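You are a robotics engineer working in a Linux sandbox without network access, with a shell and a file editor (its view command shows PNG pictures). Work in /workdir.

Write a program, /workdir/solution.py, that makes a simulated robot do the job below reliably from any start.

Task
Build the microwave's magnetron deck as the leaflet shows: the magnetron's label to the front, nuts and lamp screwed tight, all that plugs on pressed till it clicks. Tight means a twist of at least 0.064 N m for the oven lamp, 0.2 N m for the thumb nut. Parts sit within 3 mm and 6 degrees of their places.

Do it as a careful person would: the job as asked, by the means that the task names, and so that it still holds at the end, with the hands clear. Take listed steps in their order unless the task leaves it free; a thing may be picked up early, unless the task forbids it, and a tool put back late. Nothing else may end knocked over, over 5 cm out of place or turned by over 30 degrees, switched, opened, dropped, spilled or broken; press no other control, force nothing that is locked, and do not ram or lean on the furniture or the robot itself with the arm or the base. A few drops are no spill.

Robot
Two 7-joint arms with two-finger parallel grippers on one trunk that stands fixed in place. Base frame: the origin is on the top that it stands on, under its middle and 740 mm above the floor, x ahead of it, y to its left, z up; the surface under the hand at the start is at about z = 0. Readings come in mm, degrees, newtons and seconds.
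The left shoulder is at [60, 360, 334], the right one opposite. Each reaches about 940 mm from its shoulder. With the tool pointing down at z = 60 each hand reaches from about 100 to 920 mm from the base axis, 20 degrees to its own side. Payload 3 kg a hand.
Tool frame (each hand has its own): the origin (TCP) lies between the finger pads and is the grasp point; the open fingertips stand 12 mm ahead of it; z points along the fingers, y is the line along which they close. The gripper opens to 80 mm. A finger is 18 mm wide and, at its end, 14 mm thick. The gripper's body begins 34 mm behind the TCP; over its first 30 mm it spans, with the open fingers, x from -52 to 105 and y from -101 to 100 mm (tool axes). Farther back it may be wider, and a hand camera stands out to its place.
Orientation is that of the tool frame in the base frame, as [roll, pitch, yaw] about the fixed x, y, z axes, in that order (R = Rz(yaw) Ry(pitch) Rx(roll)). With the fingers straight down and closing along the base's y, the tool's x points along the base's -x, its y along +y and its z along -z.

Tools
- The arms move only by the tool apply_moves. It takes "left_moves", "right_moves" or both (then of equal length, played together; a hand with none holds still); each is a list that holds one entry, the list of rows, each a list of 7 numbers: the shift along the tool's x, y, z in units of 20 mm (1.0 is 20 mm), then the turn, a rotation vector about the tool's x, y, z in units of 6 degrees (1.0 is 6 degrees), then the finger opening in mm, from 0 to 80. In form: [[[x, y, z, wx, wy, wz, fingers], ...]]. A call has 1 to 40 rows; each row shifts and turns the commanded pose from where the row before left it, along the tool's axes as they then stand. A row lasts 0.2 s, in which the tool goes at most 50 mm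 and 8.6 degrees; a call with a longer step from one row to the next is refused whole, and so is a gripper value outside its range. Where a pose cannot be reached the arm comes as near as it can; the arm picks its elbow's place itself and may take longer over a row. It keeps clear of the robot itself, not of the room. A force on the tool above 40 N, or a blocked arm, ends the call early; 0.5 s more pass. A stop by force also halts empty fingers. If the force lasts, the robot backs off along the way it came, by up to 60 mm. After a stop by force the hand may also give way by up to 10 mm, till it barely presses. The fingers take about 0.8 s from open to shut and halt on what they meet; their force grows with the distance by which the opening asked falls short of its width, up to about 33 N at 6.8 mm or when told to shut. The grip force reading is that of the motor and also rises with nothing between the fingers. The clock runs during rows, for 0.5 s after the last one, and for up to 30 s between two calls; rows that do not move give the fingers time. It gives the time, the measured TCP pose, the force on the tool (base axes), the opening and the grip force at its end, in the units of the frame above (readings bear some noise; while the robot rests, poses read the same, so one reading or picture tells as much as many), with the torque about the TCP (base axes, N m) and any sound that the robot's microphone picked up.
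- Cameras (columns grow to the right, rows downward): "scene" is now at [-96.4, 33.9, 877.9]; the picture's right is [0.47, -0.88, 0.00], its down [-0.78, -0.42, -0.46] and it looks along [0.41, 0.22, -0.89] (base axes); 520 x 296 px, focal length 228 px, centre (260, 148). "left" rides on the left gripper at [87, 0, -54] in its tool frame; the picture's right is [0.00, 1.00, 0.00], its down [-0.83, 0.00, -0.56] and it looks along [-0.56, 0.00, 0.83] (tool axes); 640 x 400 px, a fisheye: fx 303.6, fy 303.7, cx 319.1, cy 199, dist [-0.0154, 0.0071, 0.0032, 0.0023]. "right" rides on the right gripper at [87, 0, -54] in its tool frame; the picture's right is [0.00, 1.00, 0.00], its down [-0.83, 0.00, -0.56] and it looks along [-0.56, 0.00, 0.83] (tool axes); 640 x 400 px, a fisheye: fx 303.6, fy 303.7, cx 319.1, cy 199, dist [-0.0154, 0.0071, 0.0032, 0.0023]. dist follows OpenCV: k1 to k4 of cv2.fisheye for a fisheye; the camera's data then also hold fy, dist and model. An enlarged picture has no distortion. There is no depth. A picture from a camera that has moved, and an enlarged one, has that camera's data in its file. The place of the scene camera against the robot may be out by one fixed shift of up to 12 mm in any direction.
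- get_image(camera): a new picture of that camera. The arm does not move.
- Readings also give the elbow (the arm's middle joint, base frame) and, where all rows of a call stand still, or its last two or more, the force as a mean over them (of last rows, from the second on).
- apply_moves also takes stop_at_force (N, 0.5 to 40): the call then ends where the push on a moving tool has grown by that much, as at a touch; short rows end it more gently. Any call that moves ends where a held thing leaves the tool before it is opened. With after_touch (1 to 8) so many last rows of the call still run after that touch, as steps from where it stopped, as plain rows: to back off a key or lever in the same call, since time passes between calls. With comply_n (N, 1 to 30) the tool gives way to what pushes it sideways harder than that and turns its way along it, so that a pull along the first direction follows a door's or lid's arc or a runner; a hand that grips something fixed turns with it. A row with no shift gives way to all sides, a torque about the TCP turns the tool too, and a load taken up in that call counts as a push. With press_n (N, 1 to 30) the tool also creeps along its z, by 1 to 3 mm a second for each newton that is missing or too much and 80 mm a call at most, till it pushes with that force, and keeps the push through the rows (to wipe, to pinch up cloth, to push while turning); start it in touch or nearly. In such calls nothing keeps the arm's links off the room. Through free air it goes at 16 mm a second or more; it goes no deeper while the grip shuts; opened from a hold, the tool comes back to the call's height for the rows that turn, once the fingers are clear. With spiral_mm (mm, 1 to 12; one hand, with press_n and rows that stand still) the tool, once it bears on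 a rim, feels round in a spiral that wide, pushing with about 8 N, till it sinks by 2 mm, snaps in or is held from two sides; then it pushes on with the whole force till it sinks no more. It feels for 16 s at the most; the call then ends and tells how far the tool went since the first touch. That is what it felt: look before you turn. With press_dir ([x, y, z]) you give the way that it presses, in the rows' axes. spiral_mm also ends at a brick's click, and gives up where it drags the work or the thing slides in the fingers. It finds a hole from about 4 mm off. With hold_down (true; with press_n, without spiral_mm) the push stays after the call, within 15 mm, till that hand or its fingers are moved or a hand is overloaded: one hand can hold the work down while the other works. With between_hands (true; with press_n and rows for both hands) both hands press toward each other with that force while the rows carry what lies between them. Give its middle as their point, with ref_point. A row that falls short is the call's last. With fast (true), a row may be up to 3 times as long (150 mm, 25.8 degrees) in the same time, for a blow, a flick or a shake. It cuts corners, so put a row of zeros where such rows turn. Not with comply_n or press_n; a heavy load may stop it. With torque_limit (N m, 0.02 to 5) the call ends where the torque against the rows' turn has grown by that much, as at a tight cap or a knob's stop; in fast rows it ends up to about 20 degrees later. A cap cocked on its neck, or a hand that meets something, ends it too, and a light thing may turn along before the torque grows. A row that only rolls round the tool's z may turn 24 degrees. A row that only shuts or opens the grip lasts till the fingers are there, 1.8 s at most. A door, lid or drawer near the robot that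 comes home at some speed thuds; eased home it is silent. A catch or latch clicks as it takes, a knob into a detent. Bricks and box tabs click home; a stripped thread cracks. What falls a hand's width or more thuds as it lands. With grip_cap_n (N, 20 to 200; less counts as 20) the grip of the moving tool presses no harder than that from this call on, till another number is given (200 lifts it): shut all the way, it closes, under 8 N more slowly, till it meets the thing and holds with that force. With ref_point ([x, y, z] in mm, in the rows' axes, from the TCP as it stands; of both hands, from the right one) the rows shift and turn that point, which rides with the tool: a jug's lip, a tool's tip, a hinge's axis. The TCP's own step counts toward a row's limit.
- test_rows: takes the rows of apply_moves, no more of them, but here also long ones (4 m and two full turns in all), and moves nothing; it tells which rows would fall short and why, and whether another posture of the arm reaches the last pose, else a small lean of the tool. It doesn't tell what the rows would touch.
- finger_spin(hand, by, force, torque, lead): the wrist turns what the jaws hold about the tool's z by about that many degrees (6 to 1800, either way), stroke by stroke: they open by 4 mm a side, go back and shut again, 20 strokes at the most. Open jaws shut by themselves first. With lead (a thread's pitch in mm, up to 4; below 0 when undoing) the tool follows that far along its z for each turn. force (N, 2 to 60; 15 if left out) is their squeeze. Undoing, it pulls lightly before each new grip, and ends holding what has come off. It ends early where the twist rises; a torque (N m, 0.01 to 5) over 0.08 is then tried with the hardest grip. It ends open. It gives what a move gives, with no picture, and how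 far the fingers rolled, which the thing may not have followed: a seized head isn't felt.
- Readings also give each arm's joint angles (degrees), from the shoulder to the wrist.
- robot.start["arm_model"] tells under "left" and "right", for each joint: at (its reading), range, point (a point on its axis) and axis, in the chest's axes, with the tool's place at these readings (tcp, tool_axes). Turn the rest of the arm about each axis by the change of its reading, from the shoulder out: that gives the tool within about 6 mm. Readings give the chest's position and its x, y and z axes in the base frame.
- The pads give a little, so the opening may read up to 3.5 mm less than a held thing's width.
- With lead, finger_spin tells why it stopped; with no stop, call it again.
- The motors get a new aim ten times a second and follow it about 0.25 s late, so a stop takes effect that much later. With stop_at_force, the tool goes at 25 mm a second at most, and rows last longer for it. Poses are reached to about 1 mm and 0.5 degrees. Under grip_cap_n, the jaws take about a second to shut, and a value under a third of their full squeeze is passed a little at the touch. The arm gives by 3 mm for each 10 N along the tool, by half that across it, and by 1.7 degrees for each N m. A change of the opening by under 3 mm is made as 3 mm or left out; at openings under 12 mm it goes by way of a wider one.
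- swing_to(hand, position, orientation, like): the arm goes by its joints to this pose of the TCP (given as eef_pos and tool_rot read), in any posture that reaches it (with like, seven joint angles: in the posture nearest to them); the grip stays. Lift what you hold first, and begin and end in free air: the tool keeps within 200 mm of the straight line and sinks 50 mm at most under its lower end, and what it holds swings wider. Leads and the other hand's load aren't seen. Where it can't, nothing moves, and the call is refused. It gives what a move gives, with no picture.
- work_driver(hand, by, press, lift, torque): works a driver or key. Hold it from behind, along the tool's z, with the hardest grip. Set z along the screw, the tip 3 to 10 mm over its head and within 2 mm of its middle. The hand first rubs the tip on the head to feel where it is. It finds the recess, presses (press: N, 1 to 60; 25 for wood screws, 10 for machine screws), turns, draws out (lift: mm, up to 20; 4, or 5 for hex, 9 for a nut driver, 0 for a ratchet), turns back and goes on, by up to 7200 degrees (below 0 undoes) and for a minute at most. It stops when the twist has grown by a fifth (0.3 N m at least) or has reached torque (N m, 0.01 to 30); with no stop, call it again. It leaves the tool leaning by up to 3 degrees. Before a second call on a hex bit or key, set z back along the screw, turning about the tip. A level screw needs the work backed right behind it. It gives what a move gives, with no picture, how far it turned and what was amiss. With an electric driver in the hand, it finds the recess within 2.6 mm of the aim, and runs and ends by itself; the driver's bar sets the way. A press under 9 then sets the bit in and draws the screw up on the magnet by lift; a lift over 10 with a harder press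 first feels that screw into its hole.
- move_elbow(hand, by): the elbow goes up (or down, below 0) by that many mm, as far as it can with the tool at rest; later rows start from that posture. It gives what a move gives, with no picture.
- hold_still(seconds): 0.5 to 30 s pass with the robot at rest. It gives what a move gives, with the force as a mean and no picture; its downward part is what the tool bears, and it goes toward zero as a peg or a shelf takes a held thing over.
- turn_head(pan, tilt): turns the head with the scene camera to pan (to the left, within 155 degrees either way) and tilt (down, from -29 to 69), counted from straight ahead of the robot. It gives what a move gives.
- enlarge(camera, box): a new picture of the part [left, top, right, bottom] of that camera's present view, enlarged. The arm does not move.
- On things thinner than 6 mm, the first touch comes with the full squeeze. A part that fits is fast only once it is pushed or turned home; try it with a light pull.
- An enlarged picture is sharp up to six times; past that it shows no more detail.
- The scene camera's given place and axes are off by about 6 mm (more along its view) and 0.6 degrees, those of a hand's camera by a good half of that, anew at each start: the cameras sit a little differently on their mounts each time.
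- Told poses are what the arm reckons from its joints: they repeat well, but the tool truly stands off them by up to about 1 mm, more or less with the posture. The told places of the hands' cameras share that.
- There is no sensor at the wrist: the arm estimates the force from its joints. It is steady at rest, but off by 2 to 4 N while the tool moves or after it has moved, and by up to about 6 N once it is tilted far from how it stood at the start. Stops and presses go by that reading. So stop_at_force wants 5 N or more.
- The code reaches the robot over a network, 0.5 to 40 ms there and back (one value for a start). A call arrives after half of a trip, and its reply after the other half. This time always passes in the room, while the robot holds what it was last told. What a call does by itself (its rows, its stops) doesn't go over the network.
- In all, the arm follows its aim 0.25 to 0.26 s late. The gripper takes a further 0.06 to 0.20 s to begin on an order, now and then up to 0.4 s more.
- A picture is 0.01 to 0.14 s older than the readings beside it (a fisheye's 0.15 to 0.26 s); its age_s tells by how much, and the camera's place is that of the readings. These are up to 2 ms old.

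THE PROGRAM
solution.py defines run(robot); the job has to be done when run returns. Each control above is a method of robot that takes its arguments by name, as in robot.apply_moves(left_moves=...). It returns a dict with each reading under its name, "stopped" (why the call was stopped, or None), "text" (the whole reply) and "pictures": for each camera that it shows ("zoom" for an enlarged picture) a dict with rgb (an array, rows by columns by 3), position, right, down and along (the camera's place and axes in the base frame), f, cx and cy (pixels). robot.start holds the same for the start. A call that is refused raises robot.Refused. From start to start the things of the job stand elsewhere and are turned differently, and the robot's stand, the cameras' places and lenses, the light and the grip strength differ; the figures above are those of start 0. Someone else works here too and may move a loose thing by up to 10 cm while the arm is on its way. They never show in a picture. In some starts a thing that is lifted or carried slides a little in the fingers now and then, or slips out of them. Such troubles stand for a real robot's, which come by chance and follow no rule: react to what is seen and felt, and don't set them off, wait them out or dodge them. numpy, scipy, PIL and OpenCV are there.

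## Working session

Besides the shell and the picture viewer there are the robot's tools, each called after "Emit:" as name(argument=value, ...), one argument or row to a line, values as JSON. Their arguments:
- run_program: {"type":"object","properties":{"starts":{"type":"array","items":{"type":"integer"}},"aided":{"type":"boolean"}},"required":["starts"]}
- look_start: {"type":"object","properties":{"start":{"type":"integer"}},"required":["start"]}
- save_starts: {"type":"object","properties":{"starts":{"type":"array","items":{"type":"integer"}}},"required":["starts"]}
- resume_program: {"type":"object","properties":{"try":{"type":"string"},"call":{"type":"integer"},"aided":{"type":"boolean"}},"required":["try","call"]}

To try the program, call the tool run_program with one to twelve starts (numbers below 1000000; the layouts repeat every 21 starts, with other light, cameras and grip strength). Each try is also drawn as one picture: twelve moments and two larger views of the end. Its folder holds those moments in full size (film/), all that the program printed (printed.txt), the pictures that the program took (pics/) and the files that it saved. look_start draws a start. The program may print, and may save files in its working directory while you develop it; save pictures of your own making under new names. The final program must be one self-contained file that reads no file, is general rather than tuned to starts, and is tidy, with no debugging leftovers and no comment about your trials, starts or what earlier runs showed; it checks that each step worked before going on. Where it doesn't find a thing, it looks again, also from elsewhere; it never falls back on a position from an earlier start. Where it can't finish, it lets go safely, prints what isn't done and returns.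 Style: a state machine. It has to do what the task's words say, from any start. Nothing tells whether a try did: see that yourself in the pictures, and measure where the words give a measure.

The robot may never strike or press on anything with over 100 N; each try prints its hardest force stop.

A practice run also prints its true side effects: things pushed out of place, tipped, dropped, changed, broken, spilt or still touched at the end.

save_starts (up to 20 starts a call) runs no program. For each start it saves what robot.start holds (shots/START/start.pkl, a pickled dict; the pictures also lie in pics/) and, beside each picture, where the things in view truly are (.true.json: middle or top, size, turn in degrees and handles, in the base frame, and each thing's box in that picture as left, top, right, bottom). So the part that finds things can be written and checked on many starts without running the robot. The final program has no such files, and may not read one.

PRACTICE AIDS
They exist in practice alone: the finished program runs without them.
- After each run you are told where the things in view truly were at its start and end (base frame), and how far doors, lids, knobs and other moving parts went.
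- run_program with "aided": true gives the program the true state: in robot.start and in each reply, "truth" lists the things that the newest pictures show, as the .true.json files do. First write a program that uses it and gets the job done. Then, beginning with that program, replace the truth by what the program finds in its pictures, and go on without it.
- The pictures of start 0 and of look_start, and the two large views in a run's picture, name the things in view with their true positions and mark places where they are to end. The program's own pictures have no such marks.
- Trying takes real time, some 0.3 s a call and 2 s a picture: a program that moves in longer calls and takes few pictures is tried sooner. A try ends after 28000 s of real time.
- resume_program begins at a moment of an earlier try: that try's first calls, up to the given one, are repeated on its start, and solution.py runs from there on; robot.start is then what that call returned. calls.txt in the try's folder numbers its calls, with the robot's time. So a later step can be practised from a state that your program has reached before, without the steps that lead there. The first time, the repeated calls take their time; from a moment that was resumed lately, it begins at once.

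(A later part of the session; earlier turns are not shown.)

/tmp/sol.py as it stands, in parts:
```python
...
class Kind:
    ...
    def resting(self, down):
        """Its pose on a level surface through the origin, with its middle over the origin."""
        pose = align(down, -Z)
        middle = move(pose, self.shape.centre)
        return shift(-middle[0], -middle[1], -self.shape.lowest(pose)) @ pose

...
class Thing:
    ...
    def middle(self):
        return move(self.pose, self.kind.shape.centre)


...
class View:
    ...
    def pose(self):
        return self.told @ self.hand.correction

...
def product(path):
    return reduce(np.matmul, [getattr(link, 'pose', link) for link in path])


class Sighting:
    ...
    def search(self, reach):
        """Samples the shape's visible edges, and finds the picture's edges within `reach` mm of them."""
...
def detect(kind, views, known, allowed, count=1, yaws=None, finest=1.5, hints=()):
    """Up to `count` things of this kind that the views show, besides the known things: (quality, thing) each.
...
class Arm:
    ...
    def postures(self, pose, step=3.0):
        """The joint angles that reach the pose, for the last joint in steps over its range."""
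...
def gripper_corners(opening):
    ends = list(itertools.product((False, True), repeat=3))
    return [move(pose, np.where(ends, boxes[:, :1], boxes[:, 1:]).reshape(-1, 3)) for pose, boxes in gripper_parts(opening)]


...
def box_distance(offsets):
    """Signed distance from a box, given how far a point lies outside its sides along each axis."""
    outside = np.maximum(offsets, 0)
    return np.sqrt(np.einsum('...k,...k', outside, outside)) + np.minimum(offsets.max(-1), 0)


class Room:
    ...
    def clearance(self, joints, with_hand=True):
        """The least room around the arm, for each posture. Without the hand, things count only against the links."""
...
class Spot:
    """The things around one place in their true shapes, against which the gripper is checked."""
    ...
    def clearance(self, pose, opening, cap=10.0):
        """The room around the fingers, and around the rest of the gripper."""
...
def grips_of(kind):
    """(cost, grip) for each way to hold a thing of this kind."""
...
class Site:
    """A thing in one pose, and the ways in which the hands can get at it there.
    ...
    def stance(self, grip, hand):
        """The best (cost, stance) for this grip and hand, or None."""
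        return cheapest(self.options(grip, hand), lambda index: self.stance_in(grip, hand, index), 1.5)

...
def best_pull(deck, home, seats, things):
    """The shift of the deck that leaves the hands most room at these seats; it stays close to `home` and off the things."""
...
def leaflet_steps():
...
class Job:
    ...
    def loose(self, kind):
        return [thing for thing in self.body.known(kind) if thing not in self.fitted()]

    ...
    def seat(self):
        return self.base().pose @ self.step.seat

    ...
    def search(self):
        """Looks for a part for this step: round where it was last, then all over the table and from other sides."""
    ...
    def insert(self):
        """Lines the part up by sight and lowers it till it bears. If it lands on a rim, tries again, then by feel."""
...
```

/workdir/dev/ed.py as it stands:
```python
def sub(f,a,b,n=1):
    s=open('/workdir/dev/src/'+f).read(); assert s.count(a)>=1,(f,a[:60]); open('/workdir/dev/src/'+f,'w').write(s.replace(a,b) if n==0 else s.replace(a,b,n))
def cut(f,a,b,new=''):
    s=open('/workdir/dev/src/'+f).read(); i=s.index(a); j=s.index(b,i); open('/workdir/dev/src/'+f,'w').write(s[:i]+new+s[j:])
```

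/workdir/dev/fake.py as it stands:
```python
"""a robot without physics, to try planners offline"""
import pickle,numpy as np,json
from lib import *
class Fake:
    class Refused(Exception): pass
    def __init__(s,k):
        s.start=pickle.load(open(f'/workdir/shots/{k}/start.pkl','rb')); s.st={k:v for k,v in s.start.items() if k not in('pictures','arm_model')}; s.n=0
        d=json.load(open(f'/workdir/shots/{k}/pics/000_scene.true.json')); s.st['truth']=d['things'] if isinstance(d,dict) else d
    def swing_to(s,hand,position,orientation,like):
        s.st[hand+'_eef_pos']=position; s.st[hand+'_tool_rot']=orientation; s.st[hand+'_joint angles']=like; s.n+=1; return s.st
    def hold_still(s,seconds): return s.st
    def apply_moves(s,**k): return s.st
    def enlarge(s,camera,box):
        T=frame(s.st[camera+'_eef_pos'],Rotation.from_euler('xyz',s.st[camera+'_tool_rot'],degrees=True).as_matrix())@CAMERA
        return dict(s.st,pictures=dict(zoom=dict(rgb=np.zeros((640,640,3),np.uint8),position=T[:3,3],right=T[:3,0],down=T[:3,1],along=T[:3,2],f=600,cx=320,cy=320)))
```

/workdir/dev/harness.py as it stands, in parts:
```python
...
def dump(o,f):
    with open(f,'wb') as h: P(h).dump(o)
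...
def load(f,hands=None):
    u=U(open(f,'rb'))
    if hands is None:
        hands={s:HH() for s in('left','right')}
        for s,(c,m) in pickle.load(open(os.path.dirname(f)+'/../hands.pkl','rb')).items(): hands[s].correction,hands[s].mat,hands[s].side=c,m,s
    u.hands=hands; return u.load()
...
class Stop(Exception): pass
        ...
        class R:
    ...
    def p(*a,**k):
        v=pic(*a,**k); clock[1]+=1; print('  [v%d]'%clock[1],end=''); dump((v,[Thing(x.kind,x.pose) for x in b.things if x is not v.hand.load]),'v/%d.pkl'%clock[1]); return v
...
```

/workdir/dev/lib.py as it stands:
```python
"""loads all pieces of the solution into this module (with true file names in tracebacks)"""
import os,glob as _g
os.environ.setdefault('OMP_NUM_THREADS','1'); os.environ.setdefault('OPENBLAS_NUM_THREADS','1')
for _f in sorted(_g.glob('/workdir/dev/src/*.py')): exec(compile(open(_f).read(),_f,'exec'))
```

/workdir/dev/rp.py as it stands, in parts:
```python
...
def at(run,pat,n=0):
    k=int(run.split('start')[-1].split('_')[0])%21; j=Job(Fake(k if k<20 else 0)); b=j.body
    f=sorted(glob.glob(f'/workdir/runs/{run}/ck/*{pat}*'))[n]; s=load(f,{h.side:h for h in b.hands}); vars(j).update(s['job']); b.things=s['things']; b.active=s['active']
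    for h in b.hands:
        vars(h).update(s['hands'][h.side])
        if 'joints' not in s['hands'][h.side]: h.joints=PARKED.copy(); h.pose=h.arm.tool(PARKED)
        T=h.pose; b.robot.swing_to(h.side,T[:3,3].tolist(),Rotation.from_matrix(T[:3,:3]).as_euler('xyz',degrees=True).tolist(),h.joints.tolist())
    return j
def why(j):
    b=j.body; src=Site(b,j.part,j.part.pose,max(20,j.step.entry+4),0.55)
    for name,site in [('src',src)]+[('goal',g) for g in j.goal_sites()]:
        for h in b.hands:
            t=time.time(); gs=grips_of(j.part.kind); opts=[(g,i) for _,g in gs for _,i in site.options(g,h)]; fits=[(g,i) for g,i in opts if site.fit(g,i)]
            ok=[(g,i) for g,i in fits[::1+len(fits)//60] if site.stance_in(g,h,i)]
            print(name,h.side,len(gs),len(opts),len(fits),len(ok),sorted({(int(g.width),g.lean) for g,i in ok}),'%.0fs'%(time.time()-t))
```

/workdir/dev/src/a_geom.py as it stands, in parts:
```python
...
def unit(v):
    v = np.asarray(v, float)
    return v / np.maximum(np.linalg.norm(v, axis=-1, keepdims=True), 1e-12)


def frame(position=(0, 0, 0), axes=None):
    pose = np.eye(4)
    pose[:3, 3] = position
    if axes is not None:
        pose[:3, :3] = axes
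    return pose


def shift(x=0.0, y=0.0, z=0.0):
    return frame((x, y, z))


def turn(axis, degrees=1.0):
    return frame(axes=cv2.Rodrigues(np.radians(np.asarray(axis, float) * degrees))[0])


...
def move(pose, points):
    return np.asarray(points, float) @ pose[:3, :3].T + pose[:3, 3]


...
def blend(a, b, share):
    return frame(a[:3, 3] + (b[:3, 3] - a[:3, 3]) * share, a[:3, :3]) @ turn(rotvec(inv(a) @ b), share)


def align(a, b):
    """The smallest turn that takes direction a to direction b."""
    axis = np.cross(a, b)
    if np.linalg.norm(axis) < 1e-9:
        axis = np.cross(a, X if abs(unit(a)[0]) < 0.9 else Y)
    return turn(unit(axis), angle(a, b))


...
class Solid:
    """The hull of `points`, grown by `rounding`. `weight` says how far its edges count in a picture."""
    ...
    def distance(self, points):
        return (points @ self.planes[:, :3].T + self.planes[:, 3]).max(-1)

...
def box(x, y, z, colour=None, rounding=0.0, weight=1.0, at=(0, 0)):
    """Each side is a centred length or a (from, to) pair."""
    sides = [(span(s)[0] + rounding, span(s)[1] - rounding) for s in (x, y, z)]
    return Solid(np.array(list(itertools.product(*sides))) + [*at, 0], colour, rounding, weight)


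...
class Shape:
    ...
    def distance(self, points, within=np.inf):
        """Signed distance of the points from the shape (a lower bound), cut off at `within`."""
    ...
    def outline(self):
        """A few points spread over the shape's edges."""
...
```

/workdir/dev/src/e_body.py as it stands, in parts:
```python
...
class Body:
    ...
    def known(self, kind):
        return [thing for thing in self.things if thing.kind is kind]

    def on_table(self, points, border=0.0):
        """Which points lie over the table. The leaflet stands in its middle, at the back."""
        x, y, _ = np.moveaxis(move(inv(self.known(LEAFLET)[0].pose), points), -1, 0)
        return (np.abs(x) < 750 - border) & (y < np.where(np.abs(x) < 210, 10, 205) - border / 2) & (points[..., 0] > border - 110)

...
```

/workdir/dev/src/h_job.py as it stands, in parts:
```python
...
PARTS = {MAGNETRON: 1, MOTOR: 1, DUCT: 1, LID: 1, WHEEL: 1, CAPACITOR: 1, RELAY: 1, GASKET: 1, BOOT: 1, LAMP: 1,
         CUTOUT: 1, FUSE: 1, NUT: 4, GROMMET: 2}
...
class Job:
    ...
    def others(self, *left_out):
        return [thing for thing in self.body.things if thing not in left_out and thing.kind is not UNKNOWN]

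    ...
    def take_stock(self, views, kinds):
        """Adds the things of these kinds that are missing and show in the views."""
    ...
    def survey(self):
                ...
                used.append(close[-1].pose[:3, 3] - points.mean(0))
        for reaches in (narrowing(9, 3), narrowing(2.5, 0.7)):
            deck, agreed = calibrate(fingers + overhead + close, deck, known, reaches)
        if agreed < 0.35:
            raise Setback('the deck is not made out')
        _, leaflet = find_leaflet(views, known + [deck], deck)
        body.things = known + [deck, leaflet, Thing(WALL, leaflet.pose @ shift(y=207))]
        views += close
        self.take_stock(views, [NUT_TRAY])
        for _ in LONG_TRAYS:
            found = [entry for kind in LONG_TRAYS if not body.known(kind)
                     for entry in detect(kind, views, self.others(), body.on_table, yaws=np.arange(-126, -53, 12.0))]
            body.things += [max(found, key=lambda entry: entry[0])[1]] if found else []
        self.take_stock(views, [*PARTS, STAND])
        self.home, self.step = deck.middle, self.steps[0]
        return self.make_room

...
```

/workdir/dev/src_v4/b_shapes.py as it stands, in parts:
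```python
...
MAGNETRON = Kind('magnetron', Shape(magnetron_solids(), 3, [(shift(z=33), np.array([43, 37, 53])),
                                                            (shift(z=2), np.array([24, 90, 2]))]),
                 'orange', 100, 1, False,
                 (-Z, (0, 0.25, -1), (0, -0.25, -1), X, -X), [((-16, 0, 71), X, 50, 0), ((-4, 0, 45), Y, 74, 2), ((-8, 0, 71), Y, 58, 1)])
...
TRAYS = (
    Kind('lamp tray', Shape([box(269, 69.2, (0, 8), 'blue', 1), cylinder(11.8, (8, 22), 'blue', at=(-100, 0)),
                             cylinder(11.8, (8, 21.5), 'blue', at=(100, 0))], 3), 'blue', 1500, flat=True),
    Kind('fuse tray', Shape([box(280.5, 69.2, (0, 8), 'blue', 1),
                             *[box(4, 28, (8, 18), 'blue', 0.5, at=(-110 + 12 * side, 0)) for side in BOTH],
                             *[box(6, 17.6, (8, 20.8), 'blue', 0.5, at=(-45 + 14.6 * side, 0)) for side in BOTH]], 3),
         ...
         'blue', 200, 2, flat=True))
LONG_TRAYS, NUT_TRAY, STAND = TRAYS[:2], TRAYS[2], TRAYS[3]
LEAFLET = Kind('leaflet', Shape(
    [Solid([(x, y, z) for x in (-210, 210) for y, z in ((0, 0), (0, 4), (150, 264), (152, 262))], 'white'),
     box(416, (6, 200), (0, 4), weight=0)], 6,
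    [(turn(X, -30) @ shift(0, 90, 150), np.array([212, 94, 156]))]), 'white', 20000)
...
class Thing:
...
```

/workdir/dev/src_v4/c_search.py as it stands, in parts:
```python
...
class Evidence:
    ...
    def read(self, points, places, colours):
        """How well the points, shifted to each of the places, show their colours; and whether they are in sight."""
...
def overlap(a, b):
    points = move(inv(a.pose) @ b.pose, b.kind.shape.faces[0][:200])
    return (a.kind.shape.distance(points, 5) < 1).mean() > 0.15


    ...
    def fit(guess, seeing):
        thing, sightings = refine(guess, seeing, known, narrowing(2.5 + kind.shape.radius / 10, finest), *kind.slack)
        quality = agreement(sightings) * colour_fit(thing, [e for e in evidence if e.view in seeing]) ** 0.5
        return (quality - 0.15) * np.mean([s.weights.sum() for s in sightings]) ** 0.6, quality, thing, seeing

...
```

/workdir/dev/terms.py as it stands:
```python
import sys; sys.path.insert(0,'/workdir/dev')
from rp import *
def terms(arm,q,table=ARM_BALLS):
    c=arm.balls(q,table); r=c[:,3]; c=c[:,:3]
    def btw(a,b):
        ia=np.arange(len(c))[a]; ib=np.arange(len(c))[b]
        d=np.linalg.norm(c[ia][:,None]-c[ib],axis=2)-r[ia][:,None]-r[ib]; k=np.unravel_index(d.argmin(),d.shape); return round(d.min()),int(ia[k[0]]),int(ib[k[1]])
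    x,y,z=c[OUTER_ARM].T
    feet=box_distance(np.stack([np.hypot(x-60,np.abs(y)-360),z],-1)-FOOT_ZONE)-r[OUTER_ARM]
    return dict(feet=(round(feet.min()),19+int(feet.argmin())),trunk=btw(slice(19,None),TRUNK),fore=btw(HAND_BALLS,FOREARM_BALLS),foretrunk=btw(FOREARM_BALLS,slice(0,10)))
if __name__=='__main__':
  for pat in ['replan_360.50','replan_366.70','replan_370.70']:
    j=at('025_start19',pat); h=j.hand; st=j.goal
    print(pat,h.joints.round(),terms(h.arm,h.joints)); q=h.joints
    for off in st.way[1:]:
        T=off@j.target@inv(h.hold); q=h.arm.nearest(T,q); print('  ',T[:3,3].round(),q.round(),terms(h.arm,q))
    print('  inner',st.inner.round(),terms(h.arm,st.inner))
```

```bash
cd /workdir/dev; cat > /tmp/t3.py <<'E'
import sys; sys.path[:0]=['/workdir/dev']
from terms import *
def near(j,r=170): print([(t.kind.name,t.middle.round().astype(int).tolist()) for t in j.body.things if np.linalg.norm(t.middle-j.part.middle)<r], 'leaflet',j.body.known(LEAFLET)[0].pose[:3,3].round())
print('38'); j=at('026_start38','plan_2325.80'); why(j); near(j)
print('23'); j=at('026_start23','_plan_',-1); why(j); print(j.seat()[:3,3].round())
for h in j.body.hands: h.arm.leeway=15
why(j)
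print('30'); j=at('026_start30','plan_318.80'); why(j); near(j)
j=at('026_start30','replan_362.70'); h=j.hand; print(h.joints.round(),h.hold.round(2),h.trail,h.opening)
E
python3 /tmp/t3.py | cut -c1-260
```

```text
38
src left 1472 136 47 0 [] 1s
src right 1472 170 49 0 [] 0s
goal left 1472 769 581 57 [(31, -58), (31, -51), (31, -45), (31, -39), (31, -32), (31, -24), (31, -18), (31, -13), (31, -7), (31, 0), (31, 7), (31, 13), (31, 24), (31, 39), (31, 45), (31, 51), (31, 58), (31, 68), (49, -39), (49, -32), (49, -24), (49, -18), (49
goal right 1472 769 581 57 [(31, -58), (31, -51), (31, -45), (31, -39), (31, -32), (31, -24), (31, -18), (31, -13), (31, -7), (31, 0), (31, 7), (31, 13), (31, 24), (31, 39), (31, 45), (31, 51), (31, 58), (31, 68), (49, -39), (49, -32), (49, -24), (49, -18), (4
[('nut tray', [493, 69, 7]), ('boot', [420, -60, 7]), ('magnetron stand', [475, -61, 16]), ('capacitor', [577, -31, 17])] leaflet [530. 250.   0.]
23
src left 137 233 134 45 [(25, -120), (25, -105), (25, -90), (25, -80), (25, -68), (25, -58), (25, -51), (25, -45), (25, 58), (25, 68), (25, 80), (25, 90), (25, 105), (25, 120), (25, 135), (54, 0)] 1s
src right 137 0 0 0 [] 0s
goal left 137 889 347 2 [(25, 0)] 5s
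goal right 137 848 338 9 [(25, -18), (25, -7), (25, 0), (25, 7), (25, 13)] 0s
goal left 137 4339 1701 4 [(25, -7), (25, 0)] 22s
goal right 137 4137 1662 6 [(25, -7), (25, 0), (25, 7)] 0s
[216. 227.  17.]
src left 137 233 134 45 [(25, -120), (25, -105), (25, -90), (25, -80), (25, -68), (25, -58), (25, -51), (25, -45), (25, 58), (25, 68), (25, 80), (25, 90), (25, 105), (25, 120), (25, 135), (54, 0)] 1s
src right 137 0 0 0 [] 0s
goal left 137 889 347 7 [(25, -7), (25, 0), (25, 68)] 5s
goal right 137 848 338 16 [(25, -24), (25, -18), (25, -13), (25, -7), (25, 0), (25, 7), (25, 13), (25, 18), (25, 24)] 1s
goal left 137 4339 1701 7 [(25, -13), (25, -7), (25, 0), (25, 13)] 22s
goal right 137 4137 1662 12 [(25, -18), (25, -13), (25, -7), (25, 0), (25, 7), (25, 13), (25, 18)] 1s
30
src left 124 1088 418 35 [(41, -24), (41, -18), (41, -13), (41, -7), (41, 0), (41, 7), (41, 13), (41, 18), (41, 24)] 6s
src right 124 216 62 8 [(41, -135), (41, -24), (41, -18), (41, 18), (41, 24)] 0s
goal left 124 1560 24 24 [(41, 0)] 9s
goal right 124 1028 24 23 [(41, 0)] 0s
goal left 124 7781 120 40 [(41, 0)] 41s
goal right 124 5133 120 39 [(41, 0)] 1s
[('lamp tray', [476, 470, 12]), ('lid', [477, 446, 19]), ('gasket', [477, 370, 19])] leaflet [529. 249.   0.]
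[-161.   -4.  152.  174.  -42.    2.   18.] [[-1.    0.   -0.   -0.69]
 [ 0.    1.    0.05 -0.45]
 [ 0.    0.05 -1.   12.02]
 [ 0.    0.    0.    1.  ]] [] 80.1
```

```bash
cd /workdir/runs; L(){ sed 's/ *\[v[0-9]*\]//g; s/ real [0-9]* cpu [0-9]*//' 026_start$1/log.txt; }; L 28 | awk '/^study 1 /{f=1} /^study 2/{f=0} f' | grep '  plan\|SETB\|gripped' | cut -c1-330;  L 32 | grep 'fall short' | head -2 | cut -c1-330; L 37 | awk '/^study 10 /{f=1} /^study 11/{f=0} f' | grep '  plan\|  at\|gripped' | tail -9 | cut -c1-130; grep -B2 -A1 'force' 026_start37/texts.txt | grep -i 'stopped\|push' | sed -n '1,400p' | awk '$1>1700 && $1<2300' | cut -c1-250 | head
```

```text
SETBACK there is no way to bring the grommet to its seat
SETBACK there is no way to bring the grommet to its seat
  plan 9.7 left lean -24 width 19 direct True open 33 33 way 2 2
SETBACK left hand would fall short: row 1, 2 (row 1: the arm would meet the robot's body; short by 6.0 mm and 0.0 degrees; no clear posture reaches the last pose from here; it does with the tool turned by [-14.0, 1.0, 4.0] degrees about the base axes)
  plan 22.6 right lean -24 width 19 direct True open 33 33 way 3 2
SETBACK right hand would fall short: row 4 (row 4: the arm would meet the robot's body; short by 30.0 mm and 0.0 degrees; no clear posture reaches the last pose from here; it does with the tool turned by [-12.0, -7.0, 6.0] degrees about the base axes)
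SETBACK there is no way to bring the grommet to its seat
  plan 18.4 left lean -24 width 19 direct True open 33 33 way 2 2
  gripped 16.0 of 19.0 [0.6 0.4]
SETBACK left hand would fall short: row 1, 2 (row 1: the arm would meet the robot's body; short by 5.0 mm and 0.0 degrees; no clear posture reaches the last pose from here; it does with the tool turned by [-14.0, 1.0, 4.0] degrees about the base axes)
SETBACK right hand would fall short: row 4, 5 (row 4: the arm would meet the robot's body; short by 12.0 mm and 0.0 degrees; no clear posture reaches the last pose from here; it does with the tool turned by [-13.0, 7.0, 0.0] degrees about the base axes)
  at [497.3 301.4  53.3] [-1.1  0.5  3.2]
  plan 31.8 right lean 90 width 19 direct False open 28 33 way 3 2
  at [496.1 276.8  48.6] [-3.9 -0.9  2.6]
  plan 30.9 right lean -90 width 19 direct False open 28 33 way 3 2
  at [496.  278.6  49.2] [-4.1  0.4  1.6]
  plan 34.2 left lean 0 width 25 direct False open 39 39 way 2 2
  gripped 24.1 of 25.0 [0.2 0.2]
  plan 8.9 right lean -51 width 19 direct True open 33 33 way 2 2
  gripped 17.8 of 19.0 [0.9 0.2]
1872.00 apply_moves {'stop_at_force': 8.0} | stops so far: 1, the hardest at 40 N / stopped in row 11 (left hand): the force on the tool changed by as much as was asked; the commanded pose now lies on the row's line, as far along as the tool got
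1950.80 apply_moves {'stop_at_force': 10} | stops so far: 1, the hardest at 40 N / stopped in row 9 (right hand): the force on the tool changed by as much as was asked; the commanded pose now lies on the row's line, as far along as the tool got
2005.00 apply_moves {'stop_at_force': 10} | stops so far: 1, the hardest at 40 N / stopped in row 9 (right hand): the force on the tool changed by as much as was asked; the commanded pose now lies on the row's line, as far along as the tool got
2085.80 apply_moves {'stop_at_force': 10} | stops so far: 1, the hardest at 40 N / stopped in row 7 (left hand): the force on the tool changed by as much as was asked; the commanded pose now lies on the row's line, as far along as the tool got
2169.60 apply_moves {'stop_at_force': 10} | stops so far: 1, the hardest at 40 N / stopped in row 7 (left hand): the force on the tool changed by as much as was asked; the commanded pose now lies on the row's line, as far along as the tool got
2238.60 apply_moves {'stop_at_force': 10} | stops so far: 1, the hardest at 40 N / stopped in row 7 (left hand): the force on the tool changed by as much as was asked; the commanded pose now lies on the row's line, as far along as the tool got
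```

```bash
cd /workdir/dev; cat > touch.py <<'E'
"""touch.py RUN: nearest things at each 'met something' setback"""
import sys,re
from rp import *
for run in sys.argv[1:]:
    L=re.sub(r' *\[v\d+\]','',open(f'/workdir/runs/{run}/log.txt').read())
    for m in re.finditer(r'SETBACK[^\n]*(?:met something|stopped on its way|did not get there)[^\n]*\n(?:recover|give_up) \d+ \S+ t=([\d.]+)',L):
        j=at(run,'recover_'+m[1]); b=j.body; h=b.active; out=[]
        for t in b.things:
            if t is h.load: continue
            sp=Spot([t],h.pose[:3,3]); sp.planes[0,3]=1000
            f,r=sp.clearance(h.pose,h.asked,20)
            balls=h.arm.balls(h.joints)[10:28]
            a=min((box_distance(np.abs(move(inv(t.pose@p),balls[:,:3]))-hf)-balls[:,3]).min() for p,hf in t.kind.shape.blocks)
            if min(f,r,a)<14:
                cs=gripper_corners(h.asked); d=[sp.distance(move(h.pose,c)) for c in cs]; k=int(np.argmin([x.min() for x in d]))
                out.append('%s f%.0f r%.0f arm%.0f %s'%(t.kind.name,f,r,a,cs[k][d[k].argmin()].round().tolist()))
        print(run,m[1],h.side,h.pose[:3,3].round(),'z',h.pose[:3,2].round(2),'x',h.pose[:3,0].round(2),'table %.0f'%min(move(h.pose,c)[:,2].min() for c in gripper_corners(h.asked)),out)
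E
python3 touch.py 026_start37 026_start36 026_start38 026_start28 | cut -c1-260; python3 - <<'E'
import sys; sys.path.insert(0,'/workdir/dev')
from rp import *
for r in ['026_start37','026_start38','026_start24','026_start30','026_start36']:
    j=at(r,'003_'); l=j.body.known(LEAFLET)[0]; print(r,l.pose[:3,3].round(1),l.pose[:2,0].round(3))
E
sed -n '/^def find_leaflet/,/^def /p' src/c_search.py
```

```text
026_start37 1950.80 right [496. 274.  48.] z [-0.21  0.14 -0.97] x [ 0.57  0.82 -0.  ] table 29 ['leaflet f20 r5 arm1 [20.0, 102.0, -150.0]']
026_start37 2005.00 right [496. 278.  50.] z [-0.2   0.14 -0.97] x [-0.57 -0.82 -0.  ] table 31 ['leaflet f20 r7 arm3 [20.0, -102.0, -34.0]']
026_start37 2085.80 left [497. 302.  52.] z [-0.21  0.14 -0.97] x [ 0.56  0.83 -0.01] table 33 ['leaflet f20 r6 arm2 [20.0, 102.0, -150.0]']
026_start37 2169.60 left [498. 303.  53.] z [-0.22  0.14 -0.97] x [-0.56 -0.83  0.  ] table 34 ['leaflet f20 r5 arm0 [-20.0, -102.0, -150.0]']
026_start37 2238.60 left [497. 301.  53.] z [-0.21  0.14 -0.97] x [0.56 0.83 0.  ] table 34 ['leaflet f20 r6 arm2 [20.0, 102.0, -150.0]']
026_start37 2309.10 right [496. 277.  49.] z [-0.2   0.15 -0.97] x [0.57 0.82 0.01] table 30 ['leaflet f20 r6 arm2 [20.0, 102.0, -150.0]']
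026_start37 2369.70 right [496. 279.  49.] z [-0.21  0.14 -0.97] x [-0.57 -0.82  0.01] table 30 ['leaflet f20 r6 arm1 [-20.0, -102.0, -150.0]']
026_start36 1904.90 left [586. 464.  33.] z [-0.36 -0.17 -0.92] x [ 0.83  0.39 -0.39] table 18 ['wall f20 r20 arm11 [112.0, 13.0, -67.0]', 'cutout f8 r20 arm91 [7.0, 16.0, 12.0]']
026_start38 1933.20 right [ 292. -118.   23.] z [-0.49 -0.52 -0.7 ] x [-0.49 -0.51  0.71] table 9 ['cutout f7 r20 arm72 [7.0, 16.0, 12.0]']
026_start28 1350.00 left [ 233. -403.  113.] z [-0.05 -0.02 -1.  ] x [ 1.    0.03 -0.05] table 99 []
026_start37 [531.9 248.9   0.1] [ 0.001 -1.   ]
026_start38 [530.1 249.8   0. ] [-0.001 -1.   ]
026_start24 [531.2 249.1   0.1] [ 0. -1.]
026_start30 [528.9 249.2   0. ] [-0.001 -1.   ]
026_start36 [530.2 151.    0. ] [ 0.002 -1.   ]
def find_leaflet(views, known, deck):
    """The leaflet stands behind the deck and faces the robot."""
    places = deck.middle * [1, 1, 0] + [320, 0, 0] + grid(14, 10)
    place = places[pooled([Evidence(view, LEAFLET, known) for view in views], 0, [-90], places)[0].argmax()]
    fits = []
    for sideways in range(-150, 151, 30):
        guess = Thing(LEAFLET, shift(place[0], deck.middle[1] + sideways) @ turn(Z, -90) @ LEAFLET.resting(-Z))
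        leaflet, sightings = refine(guess, best_views(guess, views, known), known, narrowing(25, 4), *LEAFLET.slack)
        fits.append((agreement(sightings), leaflet))
    return max(fits, key=lambda entry: entry[0])
```

```bash
cd /workdir/dev; sed -n '/^class Evidence/,/^def find_leaflet/p' src/c_search.py
```

```text
class Evidence:
    """What one picture has to say about a thing of one kind, leaving out what is known already."""

    def __init__(self, view, kind, known):
        self.view, self.kind = view, kind
        self.maps = colour_maps(view)
        self.free = 1 - taken(view, known, kind.key)
        self.free[[0, -1]] = self.free[:, [0, -1]] = 0
        self.lens = np.column_stack([view.f * X, view.f * Y, [*view.middle + 0.5, 1]]) @ inv(view.pose)[:3]

    def seeds(self):
        """Middles of the patches of the kind's key colour that are of a likely size."""
        patches = ((self.maps[COLOURS.index(self.kind.key)] > 128) & self.free).astype(np.uint8)
        _, _, sizes, middles = cv2.connectedComponentsWithStats(cv2.morphologyEx(patches, cv2.MORPH_OPEN, np.ones((2, 2))))
        places = self.view.cast(middles[1:], self.kind.shape.centre[2])
        areas = sizes[1:, cv2.CC_STAT_AREA] * (np.linalg.norm(places - self.view.pose[:3, 3], axis=1) / self.view.f) ** 2
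        return middles[1:][areas > self.kind.key_area]

    def share(self, places):
        """The share of the places that are in sight, weighted by how large they show."""
        distance = np.linalg.norm(places.mean(0) - self.view.pose[:3, 3])
        return self.read(np.zeros((1, 3)), places, np.zeros(1, int))[1].mean() * self.view.f / distance

    def read(self, points, places, colours):
        """How well the points, shifted to each of the places, show their colours; and whether they are in sight."""
        column, row, depth = ((points @ self.lens[k, :3]).astype(np.float32)[..., None, :]
                              + (places @ self.lens[k, :3] + self.lens[k, 3]).astype(np.float32)[:, None] for k in range(3))
        width, height = self.view.size.tolist()
        depth = np.maximum(depth, 1)
        flat = (row / depth).clip(0, height - 1).astype(np.int32) * width + (column / depth).clip(0, width - 1).astype(np.int32)
        match = self.maps.take(flat + np.maximum(colours, ~colours).astype(np.int32) * self.free.size)
        free = self.free.take(flat)
        return ((match ^ ((colours < 0) * 255).astype(np.uint8)) * free).astype(np.float32) / 255, free.astype(np.float32)

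    def scores(self, rest, yaws, places):
        """Summed match, and summed weight in sight, of the resting thing for each yaw at each place."""
        points, colours, weights, _ = template(self.kind, rest)
        match, free = self.read(points @ about_z(np.radians(yaws)).swapaxes(1, 2), places, colours)
        return match @ weights, free @ weights


def pooled(evidence, rest, yaws, places):
    match, weight = np.sum([e.scores(rest, yaws, places) for e in evidence], axis=0)
    shares = template(evidence[0].kind, rest)[3] + 0.15
    return np.exp(np.log(0.05 + 0.95 * match / (weight + 0.15)) @ shares / shares.sum())


def grid(count, step):
    steps = np.arange(-count, count + 1) * step
    return np.array(list(itertools.product(steps, steps, [0.0])))


def guesses(kind, evidence, allowed, yaws=None):
    """Resting poses that fit the colours: (score, thing), best first."""
    radius, found, tried = kind.shape.radius, [], []
    for first in evidence:
        eye = first.view.pose[:3, 3]
        for seed, rest in itertools.product(first.seeds(), range(len(kind.downs))):
            points, colours, weights, _ = template(kind, rest)
            mark = (weights.sum(1) * (colours == COLOURS.index(kind.key))) @ points
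            spot = first.view.cast(seed, mark[2] + 4)
            if not allowed(spot) or any(r == rest and np.linalg.norm(spot - p) < radius / 5 for r, p in tried):
                continue
            tried.append((rest, spot))
            turns = np.arange(0, kind.period(kind.downs[rest]), 12.0) if yaws is None else yaws
            places = spot - Z * (mark[2] + 4) + grid(6, (radius / 2 + np.linalg.norm(mark[:2])) / 6)
            places[:, 2] = 0 if kind.flat else 4
            seeing = [first] + sorted((e for e in evidence if e is not first), key=lambda e: -e.share(places))[:3]
            seeing = [e for e in seeing if e is first or e.share(places)]
            table = pooled(seeing if kind.flat else [first], rest, turns, places)
            best = table.max(1)
            peaks = np.flatnonzero((best >= np.roll(best, 1)) & (best >= np.roll(best, -1)) & (best > max(0.4, 0.85 * best.max())))
            for peak in peaks[np.argsort(-best[peaks])][:4]:
                place, yaw = places[table[peak].argmax()], turns[peak]
                if not kind.flat:
                    ray = (place + Z * mark[2] - eye) / (place[2] + mark[2] - eye[2])
                    trials = place + np.arange(-4, 37, 4)[:, None] * ray
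                    place = trials[(pooled(seeing, rest, [yaw], trials)[0] - trials[:, 2] / 2000).argmax()]
                for step in (radius / 14, radius / 40):
                    near, trials = yaw + np.arange(-1, 2) * 70 * step / radius, place + grid(2, step)
                    fine = pooled(seeing, rest, near, trials)
                    row, column = np.unravel_index(fine.argmax(), fine.shape)
                    yaw, place = near[row], trials[column]
                found.append((fine.max() - 0.02 * rest, Thing(kind, frame(place) @ turn(Z, yaw) @ kind.resting(kind.downs[rest]))))
    return sorted(found, key=lambda entry: -entry[0])


def colour_fit(thing, evidence):
    """How well the thing's visible faces show their colours."""
    shape = thing.kind.shape
    points, normals, solids = (part[:500] for part in shape.faces)
    colours = np.array([COLOURS.index(s.colour) if s.colour in COLOURS else -1 for s in shape.solids])[solids]
    groups = colours[:, None] == np.unique(colours[colours >= 0])
    total = weight = 0.0
    for each in evidence:
        eye = move(inv(thing.pose), each.view.pose[:3, 3])
        facing = np.maximum((unit(eye - points) * normals).sum(1), 0) * ~shape.hides(eye, points, 0.02, solids)
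        match, free = each.read(move(thing.pose, points), np.zeros((1, 3)), np.maximum(colours, 0))
        total, weight = total + (facing * match[0]) @ groups, weight + (facing * free[0]) @ groups
    return float(np.exp(np.average(np.log(0.03 + total / (weight + 1e-6)), weights=weight ** 0.5 + 1e-9)))


def best_views(thing, views, others, count=3):
    points = move(thing.pose, thing.kind.shape.outline)
    worth = [view.clear(points, others, thing).mean() * view.f / np.linalg.norm(thing.middle - view.pose[:3, 3]) for view in views]
    return [views[k] for k in np.argsort(worth)[::-1][:count] if worth[k] > 0.2 * max(worth)]


def overlap(a, b):
    points = move(inv(a.pose) @ b.pose, b.kind.shape.faces[0][:200])
    return (a.kind.shape.distance(points, 5) < 1).mean() > 0.15


def narrowing(first, last):
    return np.geomspace(first, last, 2 + int(np.log(first / last) / 0.36))


def tipped(thing):
    """The thing leaning to each side, as it may on the edge of another."""
    middle, small = frame(thing.middle), thing.kind.shape.radius < 40
    return [Thing(thing.kind, middle @ turn(turn(Z, side)[:3, 0], degrees) @ inv(middle) @ thing.pose)
            for degrees in ((25, 50) if small else (12, 26)) for side in range(0, 360, 60)]


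def detect(kind, views, known, allowed, count=1, yaws=None, finest=1.5, hints=()):
    """Up to `count` things of this kind that the views show, besides the known things: (quality, thing) each.

    `hints` are things to try first."""
    evidence = [Evidence(view, kind, known) for view in views]
    fitted, starts, tries = [], [], 2 + 4 * len(kind.downs)

    def fit(guess, seeing):
        thing, sightings = refine(guess, seeing, known, narrowing(2.5 + kind.shape.radius / 10, finest), *kind.slack)
        quality = agreement(sightings) * colour_fit(thing, [e for e in evidence if e.view in seeing]) ** 0.5
        return (quality - 0.15) * np.mean([s.weights.sum() for s in sightings]) ** 0.6, quality, thing, seeing

    ranked = guesses(kind, evidence, allowed, yaws)
    for score, guess in [(1, hint) for hint in hints] + ranked:
        if len(starts) >= tries * count or ranked and score < 0.75 * ranked[0][0]:
            break
        near = [other for other in starts if np.linalg.norm(other.middle - guess.middle) < kind.shape.radius]
        seeing = best_views(guess, views, known)
        if not seeing or len(near) > 0.8 * tries or any(kind.same(guess.pose, other.pose, kind.shape.radius / 4, 11) for other in near):
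            continue
        starts.append(guess)
        fitted.append(fit(guess, seeing))
    chosen, retries = [], 0 if kind.flat else 2 + count
    for worth, quality, thing, seeing in sorted(fitted, key=lambda entry: -entry[0]):
        rivals = [other for other in known + [t for _, t in chosen] if other.kind.flat == kind.flat]
        if len(chosen) == count or any(overlap(other, thing) for other in rivals):
            continue
        while retries and 0.13 < quality < 0.45:
            retries -= 1
            best = max((fit(guess, seeing) for guess in tipped(thing)), key=lambda entry: entry[0])
            if best[0] < worth + 0.1 * abs(worth):
                break
            worth, quality, thing, _ = best
        if quality > 0.24 and not any(overlap(other, thing) for other in rivals):
            chosen.append((quality, thing))
    return chosen


def find_leaflet(views, known, deck):
```

```bash
cd /workdir/dev; cat > ttray.py <<'E'
from rp import *
for run in sys.argv[1:]:
    d='/workdir/runs/'+run; s=load(glob.glob(d+'/ck/003_*')[0]); L=open(d+'/log.txt').read(); n=int(re.findall(r'\[v(\d+)\]',L[:re.search(r'make_room|settle',L).start()])[-1])
    vs=[load(f'{d}/v/{i}.pkl')[0] for i in range(1,n+1)]; vs=vs[:-8]+vs[-6:]
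    j=at(run,'003_'); b=j.body; old=[(t.kind.name[:3],t.middle[:2].round().astype(int).tolist()) for t in b.things if t.kind in TRAYS]
    known=[t for t in b.things if t.kind in (MAST,DECK,LEAFLET,WALL)]; out=[]
    for kind in TRAYS[:3]:
        f=detect(kind,vs,known,b.on_table,2,yaws=None if kind is NUT_TRAY else np.arange(-126,-53,12.0))
        out.append(kind.name[:3]+' '+' '.join('%.2f(%d,%d)'%(q,*t.middle[:2]) for q,t in f))
    print(run[4:],old,'\n    ',' | '.join(out),flush=True)
E
(python3 ttray.py 026_start{38,23,24,26,27} > /tmp/a.txt 2>&1 &  python3 ttray.py 026_start{28,30,32,36,37} > /tmp/b.txt 2>&1; wait); cat /tmp/a.txt /tmp/b.txt
```

```text
start38 [('nut', [493, 69]), ('lam', [478, 470]), ('mag', [473, -61])] 
     lam 0.59(477,469) 0.45(477,23) | fus 0.53(477,19) 0.46(477,476) | nut 0.49(493,68) 0.40(286,-137)
start23 [('nut', [298, -338]), ('fus', [457, -145]), ('lam', [472, 273]), ('mag', [281, 341])] 
     lam 0.56(456,-139) 0.46(472,273) | fus 0.57(456,-145) | nut 0.49(298,-338) 0.33(468,-94)
start24 [('nut', [295, -137]), ('lam', [479, 464]), ('fus', [478, 20]), ('mag', [320, 592])] 
     lam 0.57(478,464) 0.50(477,25) | fus 0.59(477,19) 0.43(478,469) | nut 0.50(295,-137) 0.46(495,420)
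start26 [('nut', [246, -350]), ('fus', [468, -184]), ('lam', [477, 270]), ('mag', [231, 389])] 
     lam 0.58(477,270) 0.52(468,-178) | fus 0.60(468,-183) 0.43(477,275) | nut 0.46(246,-350) 0.41(494,226)
start27 [('nut', [281, -258]), ('fus', [471, -79]), ('lam', [477, 371])] 
     lam 0.53(471,-83) 0.47(477,370) | fus 0.50(471,-82) 0.36(477,376) | nut 0.51(280,-257) 0.36(483,-28)
start28 [('nut', [250, -369]), ('fus', [461, -160]), ('lam', [451, 335])] 
     lam 0.53(460,-156) 0.36(450,334) | fus 0.61(460,-160) 0.46(449,298) | nut 0.41(249,-368) 0.34(470,-109)
start30 [('nut', [307, -137]), ('fus', [477, 20]), ('lam', [477, 469]), ('mag', [306, 552])] 
     lam 0.50(476,23) 0.44(476,469) | fus 0.58(476,19) 0.35(476,474) | nut 0.44(306,-136) 0.47(491,69)
start32 [('nut', [320, -358]), ('fus', [471, -199]), ('lam', [477, 271])] 
     lam 0.57(470,-194) 0.49(477,270) | fus 0.62(470,-199) | nut 0.45(319,-358) 0.42(486,-150)
start36 [('nut', [293, -263]), ('lam', [470, 355]), ('fus', [466, -93]), ('mag', [271, 454])] 
     lam 0.61(470,355) 0.46(465,-88) | fus 0.55(465,-92) 0.43(470,360) | nut 0.48(292,-262) 0.42(487,311)
start37 [('nut', [281, -135]), ('lam', [479, 469]), ('fus', [473, 39]), ('mag', [308, 558])] 
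     lam 0.59(478,469) 0.47(472,42) | fus 0.56(472,38) 0.43(478,473) | nut 0.43(280,-135) 0.40(494,425)
```

```bash
cd /workdir/dev; python3 - <<'E'
from ed import *
sub('b_shapes.py',"     box(416, (6, 200), (0, 4), weight=0)], 6,","     Solid([(x, y, z) for x in (-208, 208) for y, z in ((4, 0), (200, 0), (152, 258))], weight=0)], 6,")
sub('c_search.py',"def find_leaflet(",'''def find_trays(views, known, allowed):
    """The trays look much alike: of the places that fit each, takes the best set in which none overlap."""
    options = [[(0, None), *detect(kind, views, known, allowed, 3, yaws)]
               for kind, yaws in ((LAMP_TRAY, CROSSWISE), (FUSE_TRAY, CROSSWISE), (NUT_TRAY, None))]
    sets = [entries for entries in itertools.product(*options)
            if not any(a and b and overlap(a, b) for (_, a), (_, b) in itertools.permutations(entries, 2))]
    return [tray for _, tray in max(sets, key=lambda entries: sum(quality for quality, _ in entries)) if tray]


def find_leaflet(''')
sub('b_shapes.py',"LONG_TRAYS, NUT_TRAY, STAND = TRAYS[:2], TRAYS[2], TRAYS[3]","LAMP_TRAY, FUSE_TRAY, NUT_TRAY, STAND = TRAYS\nCROSSWISE = np.arange(-126, -53, 12.0)")
cut('h_job.py',"        self.take_stock(views, [NUT_TRAY])","        self.home, self.step",'''        body.things += find_trays(views, self.others(), body.on_table)
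        self.take_stock(views, PARTS)
        body.things += [Thing(STAND, shift(z=-part.pose[2, 3]) @ level_off(part.pose)) for part in body.known(MAGNETRON)
                        if part.pose[2, 2] > 0.99 and part.pose[2, 3] > 27]
        self.take_stock(views, [STAND])
''')
sub('h_job.py',"shift(z=-part.pose[2, 3]) @ level_off(part.pose)","frame(part.pose[:3, 3] * [1, 1, 0]) @ align(X, part.pose[:3, 0] * [1, 1, 0])")
E
grep -n -A12 '^def align' src/a_geom.py; cat > /tmp/t3.py <<'E'
import sys; sys.path[:0]=['/workdir/dev']
from terms import *
j=at('026_start38','plan_2325.80'); b=j.body
site=Site(b,j.part,j.part.pose,26,0.55); h=b.hands[0]; print(j.part.pose.round(2))
n=0
for _,g in grips_of(j.part.kind):
  for _,i in site.options(g,h):
    if site.fit(g,i):
        pose=site.poses[i]@g.tool; P=h.arm.postures(pose,4); n+=1
        if n%4: continue
        room=site.room(g,h); free=frame(unit(Z - pose[2, 1] * pose[:3, 1]) * 26) @ pose
        print(g.width,g.lean,pose[:3,3].round(),pose[:3,2].round(2),len(P),len(P) and room.clearance(P,False).max().round(),[np.round(site.spot.clearance(blend(pose,free,s),site.fit(g,i)[1]),1).tolist() for s in(0,.3,.6,1)])
E
python3 /tmp/t3.py
```

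```text
68:def align(a, b):
69-    """The smallest turn that takes direction a to direction b."""
70-    axis = np.cross(a, b)
71-    if np.linalg.norm(axis) < 1e-9:
72-        axis = np.cross(a, X if abs(unit(a)[0]) < 0.9 else Y)
73-    return turn(unit(axis), angle(a, b))
74-
75-
76-# ---------------------------------------------------------------------------
77-# Shapes: every thing is a set of convex solids
78-# ---------------------------------------------------------------------------
79-
80-class Solid:
[[  0.19   0.01   0.98 533.98]
 [  0.98  -0.    -0.19 -22.14]
 [  0.     1.    -0.01  17.12]
 [  0.     0.     0.     1.  ]]
```

```bash
cd /workdir/dev; cat > tgrasp.py <<'E'
"""tgrasp.py N layouts…: share of randomly moved parts that cannot be gripped"""
from rp import *
N=int(sys.argv[1]); bad=[]; tot=0; t0=time.time()
for k in map(int,sys.argv[2:]):
    f=sorted(glob.glob(f'/workdir/runs/*_start{k}/ck/003_*'))[-1]; j=at(f.split('/')[3],'003_'); b=j.body; j.steps=leaflet_steps()
    deck=b.known(DECK)[0]; R=np.random.default_rng(k)
    deck.pose=frame(best_pull(deck,deck.middle,[(-110,-75,0),(-190,-50,0)],[t for t in b.things if t.kind in PARTS or t.kind in TRAYS]))@deck.pose
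    for h in b.hands: h.arm.leeway=5
    for i,st in enumerate(j.steps):
        j.step=st
        if not j.loose(st.kind): j.part=Thing(st.kind,j.seat()); b.things.append(j.part); st.part=j.part; continue
        j.part=part=min(j.loose(st.kind),key=lambda p:np.linalg.norm(p.middle-j.seat()[:3,3])); m=part.middle
        for n in range(N+1):
            for _ in range(50 if n else 0):
                d=part.kind.downs[R.integers(len(part.kind.downs))]
                T=frame(m*[1,1,0]+turn(Z,R.uniform(0,360))[:3,0]*R.uniform(30,100))@turn(Z,R.uniform(0,360))@part.kind.resting(d)
                if b.on_table(T[:3,3],30) and Spot([t for t in b.things if t is not part],T[:3,3]).distance(move(T,part.kind.shape.wires)+Z*3).min()>2.5: part.pose=T; break
            tot+=1; src=Site(b,part,part.pose,max(20,st.entry+4),0.55)
            if not any(src.stance(g,h) for _,g in sorted(grips_of(part.kind),key=lambda e:e[0]) for h in b.hands if src.options(g,h)):
                near=min((t for t in b.things if t is not part),key=lambda t:t.kind.shape.distance(move(inv(t.pose),part.kind.shape.outline@part.pose[:3,:3].T+part.pose[:3,3])).min())
                print(k,i,n,part.kind.name,part.middle.round().astype(int),part.pose[2,:3].round(1),near.kind.name,flush=True); bad.append((k,i,part.pose.copy()))
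        part.pose=j.seat(); st.part=part
print(len(bad),'of',tot,'%.0fs'%(time.time()-t0)); import pickle; pickle.dump(bad,open(f'/tmp/bad{sys.argv[2]}.pkl','wb'))
E
(timeout 560 python3 tgrasp.py 3 23 24 26 27 > /tmp/a.txt 2>&1 &  timeout 560 python3 tgrasp.py 3 28 36 37 32 > /tmp/b.txt 2>&1; wait); cat /tmp/a.txt /tmp/b.txt
```

```text
23 0 2 grommet [ -14 -249    9] [-1.  0.  0.] mast
23 0 3 grommet [  24 -237    6] [0. 0. 1.] mast
23 2 2 gasket [494 111   2] [0. 0. 1.] lamp tray
23 4 1 motor [ 155 -185   27] [-1.  0.  0.] deck
23 4 2 motor [ 134 -248   27] [1. 0. 0.] mast
23 4 3 motor [ 130 -163   27] [1. 0. 0.] deck
23 6 2 nut [ 347 -271    8] [-0.  0. -1.] nut tray
23 9 1 lid [533 298  11] [-0.  0. -1.] lamp tray
23 10 0 cutout [406  89   8] [-1.  -0.1 -0. ] deck
23 14 2 fuse [501 -99   5] [0. 0. 1.] fuse tray
24 2 2 gasket [501 303   2] [0. 0. 1.] lamp tray
24 4 1 motor [144  38  27] [-1.  0.  0.] mast
24 4 2 motor [130 113  27] [-1.  0.  0.] mast
24 4 3 motor [121 155  27] [1. 0. 0.] mast
24 5 2 nut [316 -14   8] [-0.  0. -1.] deck
24 6 2 nut [407 -72   8] [-0.  0. -1.] nut tray
24 6 3 nut [366 -34   8] [-0.  0. -1.] nut tray
24 7 2 nut [ 253 -236    8] [-0.  0. -1.] nut tray
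24 14 1 fuse [549  29   5] [0. 0. 1.] leaflet
24 14 2 fuse [411  -8   5] [0. 0. 1.] deck
24 16 1 boot [704 -79   9] [-0.  0. -1.] wall
24 16 3 boot [667 -15   9] [-0.  0. -1.] leaflet
26 2 2 gasket [496 111   2] [0. 0. 1.] lamp tray
26 3 3 magnetron [255 470  43] [-1.  0.  0.] magnetron stand
26 4 1 motor [ 115 -188   27] [1. 0. 0.] deck
26 4 2 motor [  26 -217   27] [-1.  0.  0.] mast
26 4 3 motor [ 156 -201   27] [1. 0. 0.] deck
26 6 3 nut [ 352 -261    8] [-0.  0. -1.] nut tray
26 8 1 nut [ 302 -466    8] [-0.  0. -1.] nut tray
26 8 2 nut [ 384 -419    8] [-0.  0. -1.] capacitor
26 13 1 relay [456   8  20] [-0.  0. -1.] deck
26 13 3 relay [484  31  20] [-0.  0. -1.] leaflet
26 14 1 fuse [ 406 -203    5] [0. 0. 1.] fuse tray
27 2 1 gasket [481 202   2] [0. 0. 1.] boot
27 2 2 gasket [481 202   2] [0. 0. 1.] boot
27 2 3 gasket [483 211   2] [0. 0. 1.] lamp tray
27 4 1 motor [ 213 -163   27] [-1.  0.  0.] nut tray
27 4 2 motor [ 120 -116   27] [1. 0. 0.] nut tray
27 4 3 motor [ 209 -171   27] [1. 0. 0.] nut tray
27 5 1 nut [ 390 -236    8] [-0.  0. -1.] relay
27 6 1 nut [ 248 -163    8] [-0.  0. -1.] nut tray
27 6 3 nut [ 250 -186    8] [-0.  0. -1.] nut tray
27 7 1 nut [ 242 -369    8] [-0.  0. -1.] nut tray
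27 7 3 nut [ 302 -328    8] [-0.  0. -1.] nut tray
27 8 1 nut [ 439 -306    8] [-0.  0. -1.] relay
27 9 1 lid [416 376  11] [-0.  0. -1.] deck
27 9 3 lid [405 400  11] [-0.  0. -1.] lamp tray
27 14 1 fuse [ 529 -110    5] [0. 0. 1.] fuse tray
27 15 1 capacitor [ 623 -122   16] [ 0. -1.  0.] leaflet
27 15 3 capacitor [659 -87  44] [0. 0. 1.] leaflet
27 16 3 boot [463 202   9] [-0.  0. -1.] lamp tray
51 of 288 104s
28 0 3 grommet [ 137 -289    9] [-1.  0.  0.] grommet
28 1 0 grommet [ 153 -270    6] [0. 0. 1.] nut tray
28 1 2 grommet [ 130 -291    9] [-1.  0.  0.] mast
28 2 3 gasket [471 170   2] [0. 0. 1.] lamp tray
28 5 2 nut [ 317 -293    8] [-0.  0. -1.] nut tray
28 13 1 relay [442 157  20] [-0.  0. -1.] deck
28 13 2 relay [474  63  20] [-0.  0. -1.] leaflet
28 13 3 relay [461 136  20] [-0.  0. -1.] lamp tray
28 14 3 fuse [505 -73   5] [0. 0. 1.] fuse tray
36 0 2 grommet [65 31  6] [0. 0. 1.] mast
36 2 1 gasket [495 197   2] [0. 0. 1.] lamp tray
36 2 2 gasket [495 197   2] [0. 0. 1.] lamp tray
36 2 3 gasket [506 196   2] [0. 0. 1.] leaflet
36 3 3 magnetron [261 365  43] [-1.  0.  0.] deck
36 4 1 motor [ 198 -144   27] [1. 0. 0.] nut tray
36 4 2 motor [ 166 -185   27] [-1.  0.  0.] nut tray
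36 4 3 motor [ 180 -204   27] [1. 0. 0.] nut tray
36 5 3 nut [ 290 -154    8] [-0.  0. -1.] deck
36 6 1 nut [ 350 -195    8] [-0.  0. -1.] nut tray
36 6 2 nut [ 412 -245    8] [-0.  0. -1.] fuse tray
36 6 3 nut [ 401 -262    8] [-0.  0. -1.] nut tray
36 8 1 nut [ 326 -403    8] [-0.  0. -1.] nut tray
36 14 2 fuse [523 -80   5] [0. 0. 1.] fuse tray
36 14 3 fuse [ 410 -123    5] [0. 0. 1.] fuse tray
36 15 1 capacitor [ 637 -148   16] [ 0. -1.  0.] leaflet
36 16 3 boot [526 -91   9] [-0.  0. -1.] fuse tray
37 2 2 gasket [470 298   2] [0. 0. 1.] deck
37 2 3 gasket [470 298   2] [0. 0. 1.] deck
37 3 1 magnetron [201 495  43] [1. 0. 0.] magnetron stand
37 4 1 motor [232 -55  27] [1. 0. 0.] nut tray
37 4 3 motor [371 -46  27] [-1.  0.  0.] nut tray
37 6 2 nut [295 -55   8] [-0.  0. -1.] nut tray
37 7 1 nut [ 321 -211    8] [-0.  0. -1.] nut tray
37 8 2 nut [ 293 -217    8] [-0.  0. -1.] capacitor
37 10 0 cutout [499 274   9] [-1.   0.1 -0. ] leaflet
32 1 0 grommet [ 154 -272    5] [ 0. -0.  1.] mast
32 2 2 gasket [507  96   2] [0. 0. 1.] leaflet
32 2 3 gasket [473  99   2] [0. 0. 1.] lamp tray
32 4 1 motor [ 372 -207   27] [-1.  0.  0.] fuse tray
32 6 1 nut [ 414 -289    8] [-0.  0. -1.] fuse tray
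32 6 2 nut [ 385 -256    8] [-0.  0. -1.] fuse tray
32 7 2 nut [ 342 -463    8] [-0.  0. -1.] nut tray
32 8 1 nut [ 326 -439    8] [-0.  0. -1.] nut tray
32 8 2 nut [ 405 -302    8] [-0.  0. -1.] nut tray
32 9 2 lid [399 274  11] [-0.  0. -1.] deck
32 9 3 lid [399 274  11] [-0.  0. -1.] deck
32 10 1 cutout [689 310   9] [-1.  0.  0.] wall
32 14 3 fuse [426 -96   5] [0. 0. 1.] fuse tray
32 16 2 boot [437  -4   9] [-0.  0. -1.] deck
32 16 3 boot [461 -17   9] [-0.  0. -1.] fuse tray
50 of 288 93s
```

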